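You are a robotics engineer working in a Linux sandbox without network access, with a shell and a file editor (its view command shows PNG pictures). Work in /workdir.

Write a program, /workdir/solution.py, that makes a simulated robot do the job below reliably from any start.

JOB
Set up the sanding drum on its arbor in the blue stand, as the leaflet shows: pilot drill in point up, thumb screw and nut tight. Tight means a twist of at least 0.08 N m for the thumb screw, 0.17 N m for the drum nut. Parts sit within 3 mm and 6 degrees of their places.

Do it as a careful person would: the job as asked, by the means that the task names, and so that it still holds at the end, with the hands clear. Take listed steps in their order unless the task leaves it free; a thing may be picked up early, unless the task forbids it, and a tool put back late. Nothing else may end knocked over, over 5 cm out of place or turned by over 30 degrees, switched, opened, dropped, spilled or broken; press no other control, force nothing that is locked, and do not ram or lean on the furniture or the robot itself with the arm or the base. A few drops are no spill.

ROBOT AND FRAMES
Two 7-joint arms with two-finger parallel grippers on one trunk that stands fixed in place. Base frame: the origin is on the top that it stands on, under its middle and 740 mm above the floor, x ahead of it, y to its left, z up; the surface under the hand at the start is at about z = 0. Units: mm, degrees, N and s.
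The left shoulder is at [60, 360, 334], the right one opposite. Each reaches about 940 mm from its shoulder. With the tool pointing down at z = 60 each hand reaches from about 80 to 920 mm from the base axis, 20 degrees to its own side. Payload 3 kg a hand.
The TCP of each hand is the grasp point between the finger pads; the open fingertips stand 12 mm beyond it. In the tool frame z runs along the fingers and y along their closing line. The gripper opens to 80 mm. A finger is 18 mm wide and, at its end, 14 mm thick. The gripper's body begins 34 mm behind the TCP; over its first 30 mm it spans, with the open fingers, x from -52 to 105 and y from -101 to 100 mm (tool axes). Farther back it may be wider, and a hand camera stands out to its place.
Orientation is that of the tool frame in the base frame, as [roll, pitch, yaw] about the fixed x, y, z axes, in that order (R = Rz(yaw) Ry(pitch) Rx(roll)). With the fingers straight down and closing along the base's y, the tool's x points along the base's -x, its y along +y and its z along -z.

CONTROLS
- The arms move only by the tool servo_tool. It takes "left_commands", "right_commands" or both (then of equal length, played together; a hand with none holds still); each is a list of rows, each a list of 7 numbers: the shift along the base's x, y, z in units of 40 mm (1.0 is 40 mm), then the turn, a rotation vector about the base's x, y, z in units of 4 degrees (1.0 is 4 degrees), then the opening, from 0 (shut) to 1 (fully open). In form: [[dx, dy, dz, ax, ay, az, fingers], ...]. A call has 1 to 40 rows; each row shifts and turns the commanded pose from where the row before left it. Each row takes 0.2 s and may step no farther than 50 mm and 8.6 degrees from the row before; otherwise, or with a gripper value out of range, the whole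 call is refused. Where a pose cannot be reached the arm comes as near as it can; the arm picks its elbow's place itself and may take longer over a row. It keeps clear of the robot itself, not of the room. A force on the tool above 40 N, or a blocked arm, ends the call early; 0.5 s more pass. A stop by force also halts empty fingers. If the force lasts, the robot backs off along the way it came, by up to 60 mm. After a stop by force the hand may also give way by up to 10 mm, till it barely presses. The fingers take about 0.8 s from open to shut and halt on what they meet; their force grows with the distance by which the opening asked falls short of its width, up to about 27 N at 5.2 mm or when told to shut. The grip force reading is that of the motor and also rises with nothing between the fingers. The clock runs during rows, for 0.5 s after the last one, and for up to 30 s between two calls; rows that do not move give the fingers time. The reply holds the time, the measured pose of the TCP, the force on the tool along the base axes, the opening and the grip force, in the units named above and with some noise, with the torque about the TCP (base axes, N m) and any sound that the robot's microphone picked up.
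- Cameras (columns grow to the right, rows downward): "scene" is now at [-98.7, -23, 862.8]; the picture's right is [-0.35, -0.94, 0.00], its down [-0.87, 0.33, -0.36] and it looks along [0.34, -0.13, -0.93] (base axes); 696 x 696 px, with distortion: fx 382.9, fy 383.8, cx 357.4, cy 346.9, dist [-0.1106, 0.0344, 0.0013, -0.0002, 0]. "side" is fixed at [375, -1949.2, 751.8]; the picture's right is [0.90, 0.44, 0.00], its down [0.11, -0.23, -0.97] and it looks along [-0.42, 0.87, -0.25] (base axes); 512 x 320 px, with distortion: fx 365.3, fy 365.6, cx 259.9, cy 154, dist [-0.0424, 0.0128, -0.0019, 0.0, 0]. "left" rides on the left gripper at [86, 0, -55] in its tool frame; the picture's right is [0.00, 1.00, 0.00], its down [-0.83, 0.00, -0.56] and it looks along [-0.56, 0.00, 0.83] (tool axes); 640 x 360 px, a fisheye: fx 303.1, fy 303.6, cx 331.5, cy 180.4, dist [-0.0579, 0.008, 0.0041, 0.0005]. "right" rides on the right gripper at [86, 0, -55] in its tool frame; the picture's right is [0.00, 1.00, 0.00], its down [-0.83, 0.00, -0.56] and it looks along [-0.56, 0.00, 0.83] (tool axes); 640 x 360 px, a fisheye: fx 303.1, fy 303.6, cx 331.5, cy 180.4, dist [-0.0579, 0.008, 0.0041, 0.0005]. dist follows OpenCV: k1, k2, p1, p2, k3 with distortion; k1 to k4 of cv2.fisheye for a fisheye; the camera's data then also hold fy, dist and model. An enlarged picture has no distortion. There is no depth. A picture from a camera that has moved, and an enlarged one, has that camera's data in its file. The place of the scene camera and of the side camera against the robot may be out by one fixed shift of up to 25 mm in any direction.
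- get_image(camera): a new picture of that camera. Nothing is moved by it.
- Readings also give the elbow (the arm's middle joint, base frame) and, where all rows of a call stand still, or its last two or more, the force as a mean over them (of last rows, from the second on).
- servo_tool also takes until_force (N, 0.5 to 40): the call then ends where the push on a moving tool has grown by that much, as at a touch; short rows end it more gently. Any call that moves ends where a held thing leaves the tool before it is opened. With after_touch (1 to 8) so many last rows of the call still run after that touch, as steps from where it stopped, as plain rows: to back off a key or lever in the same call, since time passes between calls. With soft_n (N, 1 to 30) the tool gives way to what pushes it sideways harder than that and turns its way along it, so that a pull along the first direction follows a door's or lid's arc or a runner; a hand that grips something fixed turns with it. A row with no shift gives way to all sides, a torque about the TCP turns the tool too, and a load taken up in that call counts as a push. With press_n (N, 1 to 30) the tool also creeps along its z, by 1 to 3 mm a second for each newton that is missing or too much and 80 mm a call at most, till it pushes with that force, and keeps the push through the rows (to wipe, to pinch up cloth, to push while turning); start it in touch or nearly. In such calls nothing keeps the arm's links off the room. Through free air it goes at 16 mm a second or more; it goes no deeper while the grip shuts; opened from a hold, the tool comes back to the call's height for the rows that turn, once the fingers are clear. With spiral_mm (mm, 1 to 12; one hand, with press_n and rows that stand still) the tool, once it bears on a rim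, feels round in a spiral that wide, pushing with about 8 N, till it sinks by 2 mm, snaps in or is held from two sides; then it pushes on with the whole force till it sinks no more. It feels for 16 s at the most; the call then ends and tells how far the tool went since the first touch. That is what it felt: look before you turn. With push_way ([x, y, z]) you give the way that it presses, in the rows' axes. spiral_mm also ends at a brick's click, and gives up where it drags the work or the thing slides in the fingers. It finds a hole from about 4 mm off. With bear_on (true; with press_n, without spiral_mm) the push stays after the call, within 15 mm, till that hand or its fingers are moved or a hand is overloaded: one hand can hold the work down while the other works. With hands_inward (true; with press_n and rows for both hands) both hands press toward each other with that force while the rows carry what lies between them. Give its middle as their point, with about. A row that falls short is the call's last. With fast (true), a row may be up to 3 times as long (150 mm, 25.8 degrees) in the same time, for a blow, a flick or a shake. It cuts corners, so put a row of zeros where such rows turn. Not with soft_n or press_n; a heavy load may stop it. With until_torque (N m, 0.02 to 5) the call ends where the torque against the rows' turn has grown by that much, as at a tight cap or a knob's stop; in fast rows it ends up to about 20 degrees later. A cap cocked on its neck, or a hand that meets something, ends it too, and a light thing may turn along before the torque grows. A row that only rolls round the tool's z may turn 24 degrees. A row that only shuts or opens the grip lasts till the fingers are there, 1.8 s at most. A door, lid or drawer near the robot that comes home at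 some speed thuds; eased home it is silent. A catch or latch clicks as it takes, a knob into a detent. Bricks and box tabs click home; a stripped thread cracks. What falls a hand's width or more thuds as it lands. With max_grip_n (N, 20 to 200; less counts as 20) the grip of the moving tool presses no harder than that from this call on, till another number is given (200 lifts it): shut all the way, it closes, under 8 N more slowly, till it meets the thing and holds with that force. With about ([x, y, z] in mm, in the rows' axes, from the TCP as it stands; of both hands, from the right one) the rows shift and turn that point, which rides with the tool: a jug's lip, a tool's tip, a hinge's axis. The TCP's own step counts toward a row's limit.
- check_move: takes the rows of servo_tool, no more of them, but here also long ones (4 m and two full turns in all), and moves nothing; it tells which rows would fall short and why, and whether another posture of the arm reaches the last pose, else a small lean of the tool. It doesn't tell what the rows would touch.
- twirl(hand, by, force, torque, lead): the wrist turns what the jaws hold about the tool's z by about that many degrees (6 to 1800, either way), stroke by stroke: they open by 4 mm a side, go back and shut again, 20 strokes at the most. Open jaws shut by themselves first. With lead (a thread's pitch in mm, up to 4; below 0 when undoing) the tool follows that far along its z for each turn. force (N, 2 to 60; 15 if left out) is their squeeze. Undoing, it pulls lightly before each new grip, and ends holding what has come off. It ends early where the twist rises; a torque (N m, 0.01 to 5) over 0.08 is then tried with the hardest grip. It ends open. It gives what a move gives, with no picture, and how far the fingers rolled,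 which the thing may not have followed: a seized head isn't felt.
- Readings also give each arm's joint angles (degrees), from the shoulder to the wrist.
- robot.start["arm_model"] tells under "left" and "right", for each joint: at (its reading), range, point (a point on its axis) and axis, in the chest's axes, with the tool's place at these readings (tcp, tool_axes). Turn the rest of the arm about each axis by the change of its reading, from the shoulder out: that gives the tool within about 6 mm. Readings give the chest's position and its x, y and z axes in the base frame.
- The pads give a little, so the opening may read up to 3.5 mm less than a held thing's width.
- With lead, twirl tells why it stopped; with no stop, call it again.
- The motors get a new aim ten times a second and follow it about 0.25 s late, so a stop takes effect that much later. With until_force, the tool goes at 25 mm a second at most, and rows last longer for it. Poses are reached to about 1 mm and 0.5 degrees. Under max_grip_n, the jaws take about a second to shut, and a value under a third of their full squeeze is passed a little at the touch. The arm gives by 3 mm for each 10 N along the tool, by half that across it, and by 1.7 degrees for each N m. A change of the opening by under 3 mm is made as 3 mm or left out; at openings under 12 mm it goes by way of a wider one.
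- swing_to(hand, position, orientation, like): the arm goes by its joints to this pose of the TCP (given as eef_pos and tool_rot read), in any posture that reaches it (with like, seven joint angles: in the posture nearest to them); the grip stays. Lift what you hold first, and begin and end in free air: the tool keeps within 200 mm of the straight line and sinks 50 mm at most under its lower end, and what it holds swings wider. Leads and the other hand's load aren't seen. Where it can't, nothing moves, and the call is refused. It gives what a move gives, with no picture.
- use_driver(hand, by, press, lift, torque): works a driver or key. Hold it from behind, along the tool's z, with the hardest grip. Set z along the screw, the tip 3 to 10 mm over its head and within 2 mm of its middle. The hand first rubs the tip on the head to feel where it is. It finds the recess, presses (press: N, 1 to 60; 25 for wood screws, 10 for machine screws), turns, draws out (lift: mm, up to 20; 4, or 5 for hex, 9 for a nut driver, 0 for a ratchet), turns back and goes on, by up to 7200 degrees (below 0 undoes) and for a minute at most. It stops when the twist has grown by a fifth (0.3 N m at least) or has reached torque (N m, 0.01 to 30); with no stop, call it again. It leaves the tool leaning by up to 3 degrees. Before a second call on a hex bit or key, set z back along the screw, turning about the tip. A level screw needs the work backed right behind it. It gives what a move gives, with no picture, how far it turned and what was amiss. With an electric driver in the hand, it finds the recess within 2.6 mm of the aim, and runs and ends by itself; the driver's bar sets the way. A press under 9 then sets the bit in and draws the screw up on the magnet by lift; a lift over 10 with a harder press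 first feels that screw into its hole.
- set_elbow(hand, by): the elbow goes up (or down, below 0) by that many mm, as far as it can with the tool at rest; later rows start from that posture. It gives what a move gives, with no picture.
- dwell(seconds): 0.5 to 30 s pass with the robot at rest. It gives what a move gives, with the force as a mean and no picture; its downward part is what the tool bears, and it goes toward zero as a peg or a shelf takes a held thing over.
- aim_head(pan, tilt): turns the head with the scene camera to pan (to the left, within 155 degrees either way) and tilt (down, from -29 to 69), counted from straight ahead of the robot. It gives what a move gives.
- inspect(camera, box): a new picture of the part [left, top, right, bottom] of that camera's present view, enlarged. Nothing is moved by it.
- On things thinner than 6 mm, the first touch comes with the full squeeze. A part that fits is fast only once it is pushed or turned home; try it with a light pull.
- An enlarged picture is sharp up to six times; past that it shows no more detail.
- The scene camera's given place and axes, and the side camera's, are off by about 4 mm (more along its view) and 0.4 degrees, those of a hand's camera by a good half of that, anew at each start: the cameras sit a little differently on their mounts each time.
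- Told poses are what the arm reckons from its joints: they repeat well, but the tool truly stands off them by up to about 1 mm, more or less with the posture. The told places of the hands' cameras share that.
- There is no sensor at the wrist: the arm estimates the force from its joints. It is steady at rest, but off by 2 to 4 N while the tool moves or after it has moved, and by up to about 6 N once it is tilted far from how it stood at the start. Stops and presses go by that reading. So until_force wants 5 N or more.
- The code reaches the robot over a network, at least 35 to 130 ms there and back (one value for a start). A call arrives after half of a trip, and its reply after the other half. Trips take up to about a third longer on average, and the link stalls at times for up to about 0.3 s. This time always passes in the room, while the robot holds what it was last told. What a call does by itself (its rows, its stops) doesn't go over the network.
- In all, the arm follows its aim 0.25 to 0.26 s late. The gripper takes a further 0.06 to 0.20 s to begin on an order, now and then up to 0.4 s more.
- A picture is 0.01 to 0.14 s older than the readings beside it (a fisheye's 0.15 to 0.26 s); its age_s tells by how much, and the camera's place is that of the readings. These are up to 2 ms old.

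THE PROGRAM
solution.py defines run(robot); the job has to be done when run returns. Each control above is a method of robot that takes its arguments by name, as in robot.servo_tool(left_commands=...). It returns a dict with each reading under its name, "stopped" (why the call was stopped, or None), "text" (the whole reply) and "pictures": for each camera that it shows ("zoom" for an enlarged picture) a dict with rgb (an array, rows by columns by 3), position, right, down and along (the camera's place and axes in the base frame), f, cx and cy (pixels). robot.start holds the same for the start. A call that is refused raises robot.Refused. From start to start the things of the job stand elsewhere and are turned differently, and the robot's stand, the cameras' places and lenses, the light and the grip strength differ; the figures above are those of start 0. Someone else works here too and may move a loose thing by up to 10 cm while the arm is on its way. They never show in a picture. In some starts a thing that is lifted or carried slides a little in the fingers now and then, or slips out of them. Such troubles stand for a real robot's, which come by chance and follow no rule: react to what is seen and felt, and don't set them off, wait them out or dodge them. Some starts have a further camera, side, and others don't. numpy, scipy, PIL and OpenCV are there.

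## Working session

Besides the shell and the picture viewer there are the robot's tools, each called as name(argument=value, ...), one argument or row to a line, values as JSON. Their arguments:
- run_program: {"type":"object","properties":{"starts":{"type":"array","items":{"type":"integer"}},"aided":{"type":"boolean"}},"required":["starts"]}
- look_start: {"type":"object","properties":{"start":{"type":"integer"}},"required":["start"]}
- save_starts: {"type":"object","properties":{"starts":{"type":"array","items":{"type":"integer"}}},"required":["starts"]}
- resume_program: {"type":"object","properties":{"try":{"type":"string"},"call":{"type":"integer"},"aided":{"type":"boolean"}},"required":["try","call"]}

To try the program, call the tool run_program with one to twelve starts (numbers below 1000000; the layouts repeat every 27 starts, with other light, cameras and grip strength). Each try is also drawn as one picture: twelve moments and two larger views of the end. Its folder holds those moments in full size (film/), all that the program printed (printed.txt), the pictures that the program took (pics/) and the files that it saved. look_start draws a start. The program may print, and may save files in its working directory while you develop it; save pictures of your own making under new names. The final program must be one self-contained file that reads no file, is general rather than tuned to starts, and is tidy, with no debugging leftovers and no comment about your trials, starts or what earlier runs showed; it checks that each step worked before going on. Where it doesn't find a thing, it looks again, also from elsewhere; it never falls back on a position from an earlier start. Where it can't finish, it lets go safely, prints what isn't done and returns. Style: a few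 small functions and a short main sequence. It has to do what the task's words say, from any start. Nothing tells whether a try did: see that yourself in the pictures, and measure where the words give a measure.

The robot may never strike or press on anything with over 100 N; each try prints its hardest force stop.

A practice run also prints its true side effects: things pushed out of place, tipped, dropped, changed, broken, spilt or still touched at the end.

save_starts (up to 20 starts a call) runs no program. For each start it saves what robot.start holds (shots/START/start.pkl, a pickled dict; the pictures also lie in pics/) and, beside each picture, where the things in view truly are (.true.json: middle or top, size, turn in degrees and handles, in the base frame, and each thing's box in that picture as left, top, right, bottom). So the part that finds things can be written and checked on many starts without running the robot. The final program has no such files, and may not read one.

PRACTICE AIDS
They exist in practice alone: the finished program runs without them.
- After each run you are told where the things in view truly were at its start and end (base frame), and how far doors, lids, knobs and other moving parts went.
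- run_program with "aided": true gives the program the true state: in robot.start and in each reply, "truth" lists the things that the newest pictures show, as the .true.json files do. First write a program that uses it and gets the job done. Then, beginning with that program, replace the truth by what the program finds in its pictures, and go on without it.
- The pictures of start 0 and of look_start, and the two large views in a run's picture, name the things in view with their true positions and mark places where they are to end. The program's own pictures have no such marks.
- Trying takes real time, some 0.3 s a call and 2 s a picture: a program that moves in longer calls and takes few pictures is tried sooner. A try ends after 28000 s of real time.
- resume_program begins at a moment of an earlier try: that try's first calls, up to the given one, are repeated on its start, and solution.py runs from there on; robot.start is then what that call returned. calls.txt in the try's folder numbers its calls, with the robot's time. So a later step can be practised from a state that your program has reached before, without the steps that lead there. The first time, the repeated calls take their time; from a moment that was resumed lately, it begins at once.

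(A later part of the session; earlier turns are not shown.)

View /workdir/v/a.png

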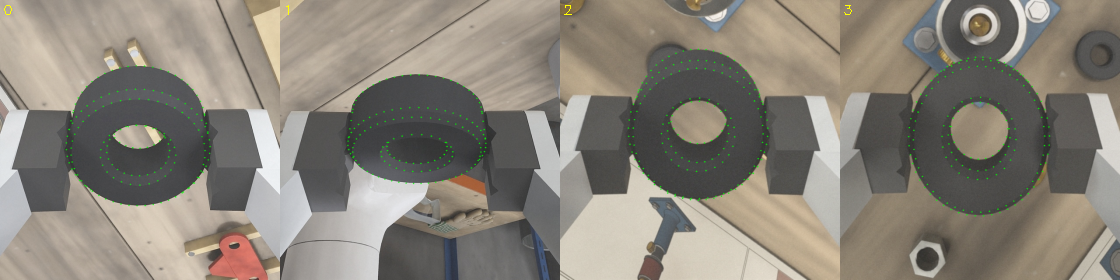

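```bash
cd /workdir && ps aux | grep -E "python" | grep -v grep | head; cat /tmp/c1.txt /tmp/c2.txt 2>/dev/null | tail -20; ls -la data | tail -20; wc -l src/*.py; free -m
```

```text
    return refit_fallen(thing, views)
  File "/workdir/sol.py", line 410, in refit_fallen
    tries = [best_shift(one, views, shifts, 0.8) for one in (thing, *[lying(shape, place, *pose) for pose in poses])]
             ~~~~~~~~~~^^^^^^^^^^^^^^^^^^^^^^^^^
  File "/workdir/sol.py", line 399, in best_shift
    return Thing(thing.shape, thing.p + shifts[rating.argmax()], thing.R, rating.max())
                                               ^^^^^^^^^^^^^
AttributeError: 'float' object has no attribute 'argmax'
Traceback (most recent call last):
  File "/workdir/cand.py", line 27, in <module>
    t=refit(g,s.showing(g)); out.append((k,shape.name,'fallen',r,g.p,g.R,g.match,t.p,t.R,t.match))
  File "/workdir/sol.py", line 420, in refit
    return refit_fallen(thing, views)
  File "/workdir/sol.py", line 410, in refit_fallen
    tries = [best_shift(one, views, shifts, 0.8) for one in (thing, *[lying(shape, place, *pose) for pose in poses])]
             ~~~~~~~~~~^^^^^^^^^^^^^^^^^^^^^^^^^
  File "/workdir/sol.py", line 399, in best_shift
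    return Thing(thing.shape, thing.p + shifts[rating.argmax()], thing.R, rating.max())
                                               ^^^^^^^^^^^^^
AttributeError: 'float' object has no attribute 'argmax'
total 179640
drwxr-xr-x  2 agent agent     4096 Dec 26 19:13 .
drwxr-xr-x 15 agent agent     4096 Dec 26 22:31 ..
-rw-r--r--  1 agent agent 15161226 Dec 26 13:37 d1_1.pkl
-rw-r--r--  1 agent agent 15371589 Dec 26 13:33 d1_10.pkl
-rw-r--r--  1 agent agent 20654801 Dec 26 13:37 d1_11.pkl
-rw-r--r--  1 agent agent 16751807 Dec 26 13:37 d1_14.pkl
-rw-r--r--  1 agent agent 14469577 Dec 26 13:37 d1_15.pkl
-rw-r--r--  1 agent agent 16288586 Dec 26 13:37 d1_3.pkl
-rw-r--r--  1 agent agent 15505004 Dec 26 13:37 d1_4.pkl
-rw-r--r--  1 agent agent 16520718 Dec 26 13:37 d1_6.pkl
-rw-r--r--  1 agent agent 18650976 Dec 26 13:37 d1_8.pkl
-rw-r--r--  1 agent agent 29522288 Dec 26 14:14 holes.pkl
-rw-r--r--  1 agent agent   104379 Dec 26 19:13 reach_0.pkl
-rw-r--r--  1 agent agent  4919513 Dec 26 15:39 wrist.pkl
  219 src/a_base.py
  227 src/b_shapes.py
  194 src/c_survey.py
  252 src/d_bench.py
  355 src/e_handling.py
  338 src/f_steps.py
 1585 total
               total        used        free      shared  buff/cache   available
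Mem:            3984         331        3465          13         418        3653
Swap:              0           0           0
```

```bash
cd /workdir && cat src/a_base.py src/b_shapes.py
```

```text
"""Set up the sanding drum on its arbor in the blue stand. Lengths in mm, angles in degrees, base frame."""
import warnings
from contextlib import suppress
from copy import copy
from dataclasses import dataclass, field
from itertools import cycle, product

import cv2
import numpy as np
from scipy.ndimage import gaussian_filter1d, maximum_filter, minimum_filter
from scipy.spatial import cKDTree
from scipy.spatial.transform import Rotation

warnings.filterwarnings("ignore", "Gimbal lock")

X, Y, Z = np.eye(3)
SHOULDER = np.array([60.0, -360.0, 0.0])
UPPER_ARM, FOREARM, FULL_OPENING = 326.6, 392.8, 80.0


class Failed(Exception):
    """A step did not work."""


def log(*a): pass


# ---------------------------------------------------------------- geometry

def norm(v):
    return np.linalg.norm(v, axis=-1)


def unit(v):
    return v / norm(v)[..., None]


def wrap(angle, period=360):
    return (angle + period / 2) % period - period / 2


def turn(axis, angle):
    return Rotation.from_rotvec(np.asarray(axis) * angle, degrees=True).as_matrix()


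def rotvec(matrix):
    return Rotation.from_matrix(matrix).as_rotvec(degrees=True)


def down(yaw, lean=0):
    """Fingers down, camera behind them as seen along yaw; lean swings the fingers toward the camera's side."""
    return turn(Z, yaw) @ np.diag([-1.0, 1, -1]) @ turn(Y, lean)


def bearing(v):
    return np.degrees(np.arctan2(v[1], v[0]))


def angle_between(a, b):
    return np.degrees(np.arccos(np.clip(unit(a) @ unit(b), -1, 1)))


def at_height(p, z):
    return np.array([p[0], p[1], z], float)


# ---------------------------------------------------------------- the working hand and its camera

class View:
    """An enlarged picture with its pinhole camera."""

    def __init__(self, picture, tool, mount):
        self.tool, self.f, self.middle = tool, picture["f"], np.array([picture["cx"], picture["cy"]])
        self.told_origin = np.array(picture["position"], float)
        self.told_axes = Rotation.from_matrix(np.array([picture[k] for k in ("right", "down", "along")]).T).as_matrix()
        self.rgb, self.fields = np.asarray(picture["rgb"], np.uint8), {}
        self.correct(mount)
        log('view', self)

    def correct(self, mount):
        """mount: the shift and the turn of the camera on its mount, in the tool's axes."""
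        self.origin = self.told_origin + self.tool @ mount[:3]
        self.axes = turn(self.tool @ mount[3:], 1) @ self.told_axes

    def edges(self, blur, power):
        if power not in self.fields:
            self.fields[power] = edge_field(self.rgb, power)
        return cv2.GaussianBlur(self.fields[power], (0, 0), max(blur, 0.3))

    def pixels(self, points):
        p = (points - self.origin) @ self.axes
        return self.middle + self.f * p[..., :2] / np.maximum(p[..., 2:], 1)

    def shows(self, points, margin=2):
        uv = self.pixels(points)
        return ((uv > margin) & (uv < np.array(self.rgb.shape[1::-1]) - 1 - margin)).all(-1)


class Hand:
    """The right hand: p, R and width are its latest readings, held is what it holds, in the tool's frame."""

    def __init__(self, robot):
        self.robot, self.opening, self.mount = robot, FULL_OPENING, np.zeros(6)
        self.held = self.seen = None
        self.note(robot.dwell(seconds=0.5))
        self.lens = robot.get_image(camera="right")["pictures"]["right"]
        self.eye = (np.array(self.lens["position"]) - self.p) @ self.R
        self.eye_axes = self.R.T @ np.array([self.lens[k] for k in ("right", "down", "along")]).T

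    def note(self, reply):
        self.p, self.R = pose_in(reply, "right")
        self.width, self.torque, self.joints = reply["right_grip_width"], np.array(reply["right_ft_torque"]), reply["right_joint angles"]
        log('reply', reply)
        return reply["stopped"]

    def play(self, steps, rest=2, start=None, **options):
        """Runs through poses and openings, and stands for so many rows; tells why it was stopped, if it was."""
        rows, pose = [], start or (self.p, self.R)
        for step in (*steps, *[None] * rest):
            if np.isscalar(step):
                self.opening = min(step, FULL_OPENING)
            before, pose = pose, step if isinstance(step, tuple) else pose
            rows += rows_through([before, pose], self.opening)
        for first in range(0, len(rows), 40):
            stopped = self.note(self.robot.servo_tool(right_commands=rows[first:first + 40], **options))
            if stopped:
                log('stopped', stopped[:75], self.p)
                return stopped

    def move(self, p, R=None, step=40, **options):
        return self.play(line((self.p, self.R), (p, self.R if R is None else R), step), **options)

    def is_at(self, p, R, slack):
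        return norm(self.p - p) < slack and norm(rotvec(R @ self.R.T)) < slack

    def settle(self, p, R):
        """Makes up for the joints' friction with a few small corrections."""
        for _ in range(4):
            if not self.is_at(p, R, 0.3):
                self.move(p, R, step=15)
        if not self.is_at(p, R, 1.5):
            raise Failed("the arm does not reach its aim")

    def feel_to(self, p, R=None, force=8):
        """Goes slowly straight to p, or till it touches something; tells how far short it ended."""
        way = unit(p - self.p + 1e-6)
        near = p - way * min(8, norm(p - self.p))
        R = self.R if R is None else R
        self.play(line((self.p, self.R), (near, R), 4) + line((near, R), (p, R), 2), until_force=force)
        return (p - self.p) @ way

    def grip(self, opening, force=200):
        self.play([opening], max_grip_n=force)

    def enlarge(self, middle, corners):
        """An enlarged picture of a box, whose corners are given in focal lengths from its middle pixel."""
        size = np.tile(self.lens["rgb"].shape[1::-1], 2)
        box = np.clip(np.tile(middle, 2) + self.lens["f"] * np.array(corners), 0, size)
        picture = self.robot.inspect(camera="right", box=[int(x) for x in box])["pictures"]["zoom"]
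        return View(picture, self.R, self.mount)

    def look(self, point, radius):
        """An enlarged picture of what lies within the radius of the point."""
        p, lens = ((point - self.p) @ self.R - self.eye) @ self.eye_axes, self.lens
        matrix = np.array([[lens["f"], 0, lens["cx"]], [0, lens["fy"], lens["cy"]], [0, 0, 1]])
        middle = cv2.fisheye.distortPoints((p[:2] / p[2]).reshape(1, 1, 2), matrix, np.array(lens["dist"], float))[0, 0]
        half = np.clip(radius / norm(p), 0.17, 0.5)
        middle = np.clip(middle, half * lens["f"], np.array(lens["rgb"].shape[1::-1]) - half * lens["f"])
        return self.enlarge(middle, [-half, -half, half, half])


def pose_in(reply, side):
    return np.array(reply[side + "_eef_pos"], float), Rotation.from_euler("xyz", reply[side + "_tool_rot"], degrees=True).as_matrix()


def line(start, end, step=40, angle=8):
    """Poses along the straight way from one pose to another."""
    (p0, R0), (p1, R1) = start, end
    w = rotvec(R1 @ R0.T)
    n = int(max(norm(p1 - p0) / step, norm(w) / angle)) + 1
    return [(p0 + (p1 - p0) * k / n, turn(w, k / n) @ R0) for k in range(1, n + 1)]


def through(corners, step=40):
    return [pose for start, end in zip(corners, corners[1:]) for pose in line(start, end, step, min(step / 4, 8))]


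def rows_through(poses, opening):
    return [np.r_[(p1 - p0) / 40, rotvec(R1 @ R0.T) / 4, opening / FULL_OPENING].tolist() for (p0, R0), (p1, R1) in zip(poses, poses[1:])]


def swing(robot, side, p, R, like):
    angles = Rotation.from_matrix(R).as_euler("xyz", degrees=True)
    return robot.swing_to(hand=side, position=p.tolist(), orientation=angles.tolist(), like=[float(x) for x in like])


def posture(p, R):
    """For a pose of the tool, with the elbow upright: the wrist's place, the forearm's direction and the joint angles.

    Where both forearm and fingers are steep the arm swivels its elbow, and the wrist hangs as if the forearm were less steep."""
    flange, fingers = p - 207 * R[:, 2] - at_height(SHOULDER, 334), R[:, 2]
    slope, steepest = unit(flange - 270 * Z), np.interp(-fingers[2], (0.2, 0.6), (125, 55))
    for _ in range(3):
        back = unit(fingers * (slope @ fingers) - slope)
        wrist = flange + 88 * back
        outward, span = unit(wrist * [1, 1, 0]), norm(wrist)
        cosines = (span ** 2 + np.array([-1, 1]) * (FOREARM ** 2 - UPPER_ARM ** 2)) / (2 * span) / [UPPER_ARM, FOREARM]
        rise, fall = np.degrees(np.arccos(np.clip(cosines, -1, 1)) + np.array([1, -1]) * np.arcsin(wrist[2] / span)) + [14.6, 12.1]
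        forearm, slope = (outward * np.cos(angle) - Z * np.sin(angle) for angle in np.radians([fall, min(fall, steepest)]))
    roll = bearing([fingers @ unit(slope * slope[2] - Z), fingers @ [-outward[1], outward[0], 0]])
    joints = [bearing(wrist), 90 - rise, 0, rise + fall, roll, angle_between(slope, fingers), wrap(45 - bearing(back @ R)) - 45]
    return wrist + at_height(SHOULDER, 334), forearm, joints


def strain(joints):
    """Nought where the arm is at ease, more toward the limits of its joints, and infinite beyond them."""
    *_, elbow, roll, bend, spin = joints
    excess = max((elbow - 164) / 6.5, (70 - elbow) / 22, (abs(roll) - 110) / 30, (20 - bend) / 12, (abs(spin + 45) - 115) / 30, 0)
    return 3 * excess if excess < 1 else np.inf
# ---------------------------------------------------------------- shapes, and fitting them to pictures

class Shape:
    """A turned part: the corners (radius, height) of its outside and of its bore; radii named in flats are hexagons.

    stem is the radius of a lower end that shows only when the part has fallen over."""

    def __init__(self, name, outside, bore=(), flats=(), stem=0):
        self.name, self.outside, self.bore, self.flats = name, np.array(outside, float), np.reshape(bore, (-1, 2)), flats
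        self.whole = Shape(name, [(stem, 0), (stem, outside[0][1]), *outside], bore) if stem else self
        self.radius, self.height = self.outside.max(0)
        self.size = max(self.radius, np.ptp(self.outside[:, 1]) / 2)

    def rim(self, radius, z):
        count = 6 * max(3, int(radius / 2))
        angle = (np.arange(count) + 0.5) * 2 * np.pi / count + np.pi / 6
        normal = np.round(angle * 3 / np.pi) * np.pi / 3 if radius in self.flats else angle
        reach = radius / np.cos(angle - normal)
        return np.c_[reach * np.cos(angle), reach * np.sin(angle), 0 * angle + z, -np.sin(normal), np.cos(normal), 0 * angle]

    def contains(self, points):
        r, z = norm(points[..., :2]), points[..., 2]
        across = r * np.cos(wrap(np.arctan2(points[..., 1], points[..., 0]), np.pi / 3))
        inside = (z > self.outside[0, 1]) & (z < self.height)
        for corners, sign in ((self.outside, 1), (self.bore, -1)):
            if len(corners):
                wall = np.interp(z, corners[:, 1], corners[:, 0], left=-1)
                inside &= sign * (wall - (across if corners[-1, 0] in self.flats else r)) > 0.03
        return inside

    def outline(self, eye):
        """Points and directions of the edges that an eye sees, all in the shape's own frame."""
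        edges = [self.rim(*corner) for corner in (*self.outside, *self.bore)]
        for (radius, bottom), (next_radius, top) in zip(self.outside, self.outside[1:]):
            if radius == next_radius and radius not in self.flats and norm(eye[:2]) > 2 * radius:
                for side in (-1, 1):
                    angle = np.arctan2(eye[1], eye[0]) + side * np.arccos(radius / norm(eye[:2]))
                    heights = np.arange(bottom + 1, top, 2 * norm(eye) / norm(eye[:2]))
                    edges += [[[radius * np.cos(angle), radius * np.sin(angle), z, 0, 0, 1]] for z in heights]
        edges = np.concatenate(edges)
        rays = edges[:, None, :3] + unit(eye - edges[:, None, :3]) * np.geomspace(0.4, 90, 26)[:, None]
        seen = ~self.contains(rays).any(1)
        return edges[seen, :3], edges[seen, 3:]


STAND = Shape("stand", [(16.8, 14), (16.8, 84.6), (16.4, 85)], [(5.7, 50), (5.7, 83.8), (6.9, 85)], flats=(5.7, 6.9))
ARBOR = Shape("sanding arbor", [(13, 30), (13, 55), (16.5, 55), (16.5, 58.3), (8, 58.5), (8, 108.4), (6.5, 110)],
              [(3.3, 34), (3.3, 108.4), (4.8, 110)], stem=5.9)
SPINDLE = Shape("spindle", [(8, 100), (8, 108.4), (6.5, 110)], [(3.3, 100), (3.3, 108.4), (4.8, 110)])
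SIDE_HOLE = Shape("side hole", [(5.2, 13), (5.2, 13.6)], [(3.2, 13.4)])
DRILL = Shape("pilot drill", [(2.9, 0), (2.9, 106.5)])
DRILL_END = Shape("pilot drill", [(2.9, 77), (2.9, 106.5)])
SCREW = Shape("thumb screw", [(8.85, 14.1), (8.85, 23.3), (8.3, 24)], stem=3)
WIDE_WASHER = Shape("wide washer", [(23.4, 0.6), (23.4, 2.4), (22.8, 3)], [(8.3, 0.6), (8.3, 2.4), (8.9, 3)])
RING = Shape("rubber ring", [(18.8, 1.5), (18.8, 10.5), (17.3, 12)], [(8.25, 1.5), (8.25, 10.5), (9.75, 12)])
SLEEVE = Shape("sanding sleeve", [(21.5, 0), (21.5, 36)], [(19.3, 0), (19.3, 36)])
BRASS_WASHER = Shape("brass washer", [(17, 0.6), (17, 2.4), (16.4, 3)], [(8.3, 0.6), (8.3, 2.4), (8.9, 3)])
DRUM = Shape("drum, with room to spare", [(30, 30), (30, 104), (15, 104), (15, 116), (10, 116), (10, 150)])
FINGERTIPS = Shape("fingertips", [(12, 0), (12, 1)])
NUT = Shape("drum nut", [(11.9, 0), (11.9, 11)], [(8.15, 0), (8.15, 11)], flats=(11.9,))
IN_BLOCK, BLOCK_TOP, DRILL_IN_BLOCK = (DRILL, SCREW), 34, 4


@dataclass(eq=False)
class Thing:
    """A shape with the middle of its bottom at p and its axes R; match tells how well its outline was seen."""
    shape: Shape
    p: np.ndarray
    R: np.ndarray = field(default_factory=lambda: np.eye(3))
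    match: float = 0.0

    def at(self, height):
        return self.p + height * self.R[:, 2]

    def spun(self, angle):
        return Thing(self.shape, self.p, self.R @ turn(Z, angle), self.match)

    def moved(self, p, R=np.eye(3)):
        """The same thing as seen from outside the frame (p, R) that it is given in."""
        return Thing(self.shape, p + R @ self.p, R @ self.R, self.match)

    def within(self, p, R):
        """The same thing as seen in the frame (p, R)."""
        return self.moved(-p @ R, R.T)

    def skin(self):
        """Points all over its side."""
        radii, heights = self.body.outside.T
        levels = np.linspace(heights[0], heights[-1], int(np.ptp(heights) / 6) + 2)
        rims = [self.shape.rim(np.interp(z, heights, radii), z)[:, :3] for z in (*levels, heights[radii.argmax()] + 0.01)]
        return self.p + np.concatenate(rims) @ self.R.T

    @property
    def tilt(self):
        return angle_between(self.R[:, 2], Z)

    @property
    def middle(self):
        return self.at(self.shape.height - np.ptp(self.shape.outside[:, 1]) / 2)

    @property
    def fallen(self):
        return self.tilt > 50 and self.p[2] < 70

    @property
    def up(self):
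        """The way in which it is lifted from its place."""
        return Z if self.fallen else self.R[:, 2]

    @property
    def body(self):
        return self.shape.whole if self.fallen else self.shape

    @property
    def lowest(self):
        return self.p[2] + (self.shape.whole.outside @ [-norm(self.R[:2, 2]), self.R[2, 2]]).min()


def lying(shape, place, yaw, tilt, match=0.0):
    """The shape at rest with that tilt, its middle over the place and its top toward yaw."""
    thing = Thing(shape, np.zeros(3), turn(Z, yaw) @ turn(Y, tilt), match)
    return thing.moved(place - at_height(thing.middle, thing.lowest))


def edge_field(rgb, power):
    """Each pixel's edge direction as a doubled angle; power 1 makes all clear edges count alike."""
    lab = cv2.GaussianBlur(cv2.cvtColor(rgb.astype(np.float32) / 255, cv2.COLOR_RGB2Lab), (0, 0), 1.1) * np.float32([1, 1.5, 1.5])
    gx, gy = cv2.Sobel(lab, -1, 1, 0) / 8, cv2.Sobel(lab, -1, 0, 1) / 8
    energy = (gx * gx + gy * gy).sum(-1)
    floor = np.float32(max(6 * np.median(energy), 0.15))
    return np.dstack([(gx * gx - gy * gy).sum(-1), 2 * (gx * gy).sum(-1)]) / ((energy + floor) ** np.float32(power))[..., None]


def agreement(thing, view, blur, power):
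    """A function that rates shifts and turns of a thing by how well its outline then lies on the view's edges."""
    top = thing.at(thing.shape.height)
    edges = view.edges(blur * view.f / max((top - view.origin) @ view.axes[:, 2], 30), power)
    points, along = thing.body.outline((view.origin - thing.p) @ thing.R)
    points, along = (points - thing.shape.height * Z) @ thing.R.T, along @ thing.R.T
    seen = view.shows(top + points)
    pairs = np.concatenate([points[seen], points[seen] + 0.1 * along[seen]])

    def rate(changes):
        if not seen.any():
            return np.zeros(len(changes))
        turns = Rotation.from_rotvec(changes[:, 3:], degrees=True).as_matrix()
        uv, ahead = np.split(view.pixels(top + changes[:, None, :3] + pairs @ turns.transpose(0, 2, 1)), 2, 1)
        du, dv = np.moveaxis(ahead - uv, -1, 0)
        cos, sin = np.moveaxis(cv2.remap(edges, uv.astype(np.float32), None, cv2.INTER_LINEAR), -1, 0)
        return ((cos * (dv * dv - du * du) - 2 * sin * du * dv) / (du * du + dv * dv + 1e-12)).sum(1)
    return rate, seen.sum()


def fit(thing, views, spread, axes=np.eye(3)):
    """The pose nearby at which the outline agrees best with the views; spread is the doubt along and about the axes."""
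    random, height = np.random.default_rng(0), thing.shape.height
    scale = np.kron(np.eye(2), axes) * spread
    mean, cov, seen = np.zeros(6), np.eye(6), thing
    for stage, blur in enumerate((1.2, 0.5, 0.2)):
        rates, origin = [agreement(seen, view, blur, 0.75 if stage else 1)[0] for view in views], mean
        for count in (200 if stage else 600, 200, 200, 200):
            tries = np.clip(random.multivariate_normal(mean, cov, count), -4, 4)
            rating = sum((rate((tries - origin) @ scale.T) for rate in rates), np.zeros(count))
            best = tries[np.argsort(0.007 * rating.max() * norm(tries * np.sign(spread)) ** 2 - rating)[:20]]
            mean, cov = best.mean(0), 1.3 * np.cov(best.T) + 0.08 * cov
        shift, angles = np.split(scale @ mean, 2)
        R = turn(angles, 1) @ thing.R
        seen = Thing(thing.shape, thing.at(height) + shift - height * R[:, 2], R)
        cov = 3 * cov + 0.002 * np.eye(6)
    seen.match = match(seen, views)
    return seen


def best_shift(thing, views, shifts, blur):
    """The thing at whichever of the shifts its outline fits best."""
    rated = [agreement(thing, view, blur, 1) for view in views]
    rating = sum(rate(np.pad(shifts, [(0, 0), (0, 3)])) for rate, _ in rated) / max(sum(count for _, count in rated), 20)
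    return Thing(thing.shape, thing.p + shifts[rating.argmax()], thing.R, rating.max())


def refit_fallen(thing, views):
    """Fits a thing that has fallen over; a long one may be higher at either end, and a short one lie any way."""
    shape, place, yaw = thing.shape, at_height(thing.middle, BLOCK_TOP * (thing.lowest > 22)), bearing(thing.R[:, 2])
    if shape.size > 30:
        reach, poses = 6, product((yaw,), (72, 78, 84, 90, 96, 102, 108))
    else:
        reach, poses = 18, [(0, 180), *product(range(0, 360, 15), (65, 90, 110))][shape is not SCREW:]
    shifts = np.mgrid[-reach:reach + 1:1.5, -reach:reach + 1:1.5, 0:9:2].reshape(3, -1).T
    tries = [best_shift(one, views, shifts, 0.8) for one in (thing, *[lying(shape, place, *pose) for pose in poses])]
    tilt = min(150 / shape.height, 5)
    tries = [fit(one, views, [1, 1, 2, tilt, tilt, 0], one.R) for one in sorted(tries, key=lambda one: -one.match)[:4]]
    return max(tries, key=lambda one: one.match)


def refit(thing, views):
    """Fits a thing that is known to a few millimetres; washers may lie aslant, and the nut any way round."""
    tilt, spin, tries = 1 if thing.shape.height > 15 else 6, 0, [thing]
    if thing.fallen:
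        return refit_fallen(thing, views)
    if thing.shape is NUT:
        spin, tries = 8, [thing.spun(angle) for angle in (0, 20, 40)]
    elif thing.shape.height < 15 and match(thing, views, 0.6) < 0.7:
        tries += [Thing(thing.shape, at_height(thing.p, 8), turn(axis, 20)) for axis in (X, Y, -X, -Y)]
    best = max((fit(one, views, [2, 2, 3 * (thing.shape not in IN_BLOCK), tilt, tilt, spin]) for one in tries), key=lambda one: one.match)
    if spin:
        best.match = min(best.match, 5 * (best.match - match(best.spun(30), views)))
    return best


def match(thing, views, blur=0.2):
    rated = [agreement(thing, view, blur, 1) for view in views]
    return sum(rate(np.zeros((1, 6)))[0] for rate, _ in rated) / max(sum(count for _, count in rated), 20)


def camera_mount(views, stands):
    """The camera's error on its mount and the stand's place that explain where each view shows the stand."""
    rows = [np.diag([0.3, 0.3, 0.3, 3, 3, 3, 0, 0, 0])]
    values = [np.zeros(9)]
    for view, stand in zip(views, stands):
        top = stand.at(STAND.height)
        sight = unit(top - view.origin)
        weight = (np.eye(3) - 0.99 * np.outer(sight, sight)) / 0.15
        swing = np.radians(np.cross(view.tool.T, top - view.origin).T)
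        rows.append(weight @ np.c_[-view.tool, -swing, np.diag([1, 1, 0])])
        values.append(weight @ (top - STAND.height * Z))
    solution = np.linalg.lstsq(np.concatenate(rows), np.concatenate(values), rcond=None)[0]
    return solution[:6], solution[6:]
```

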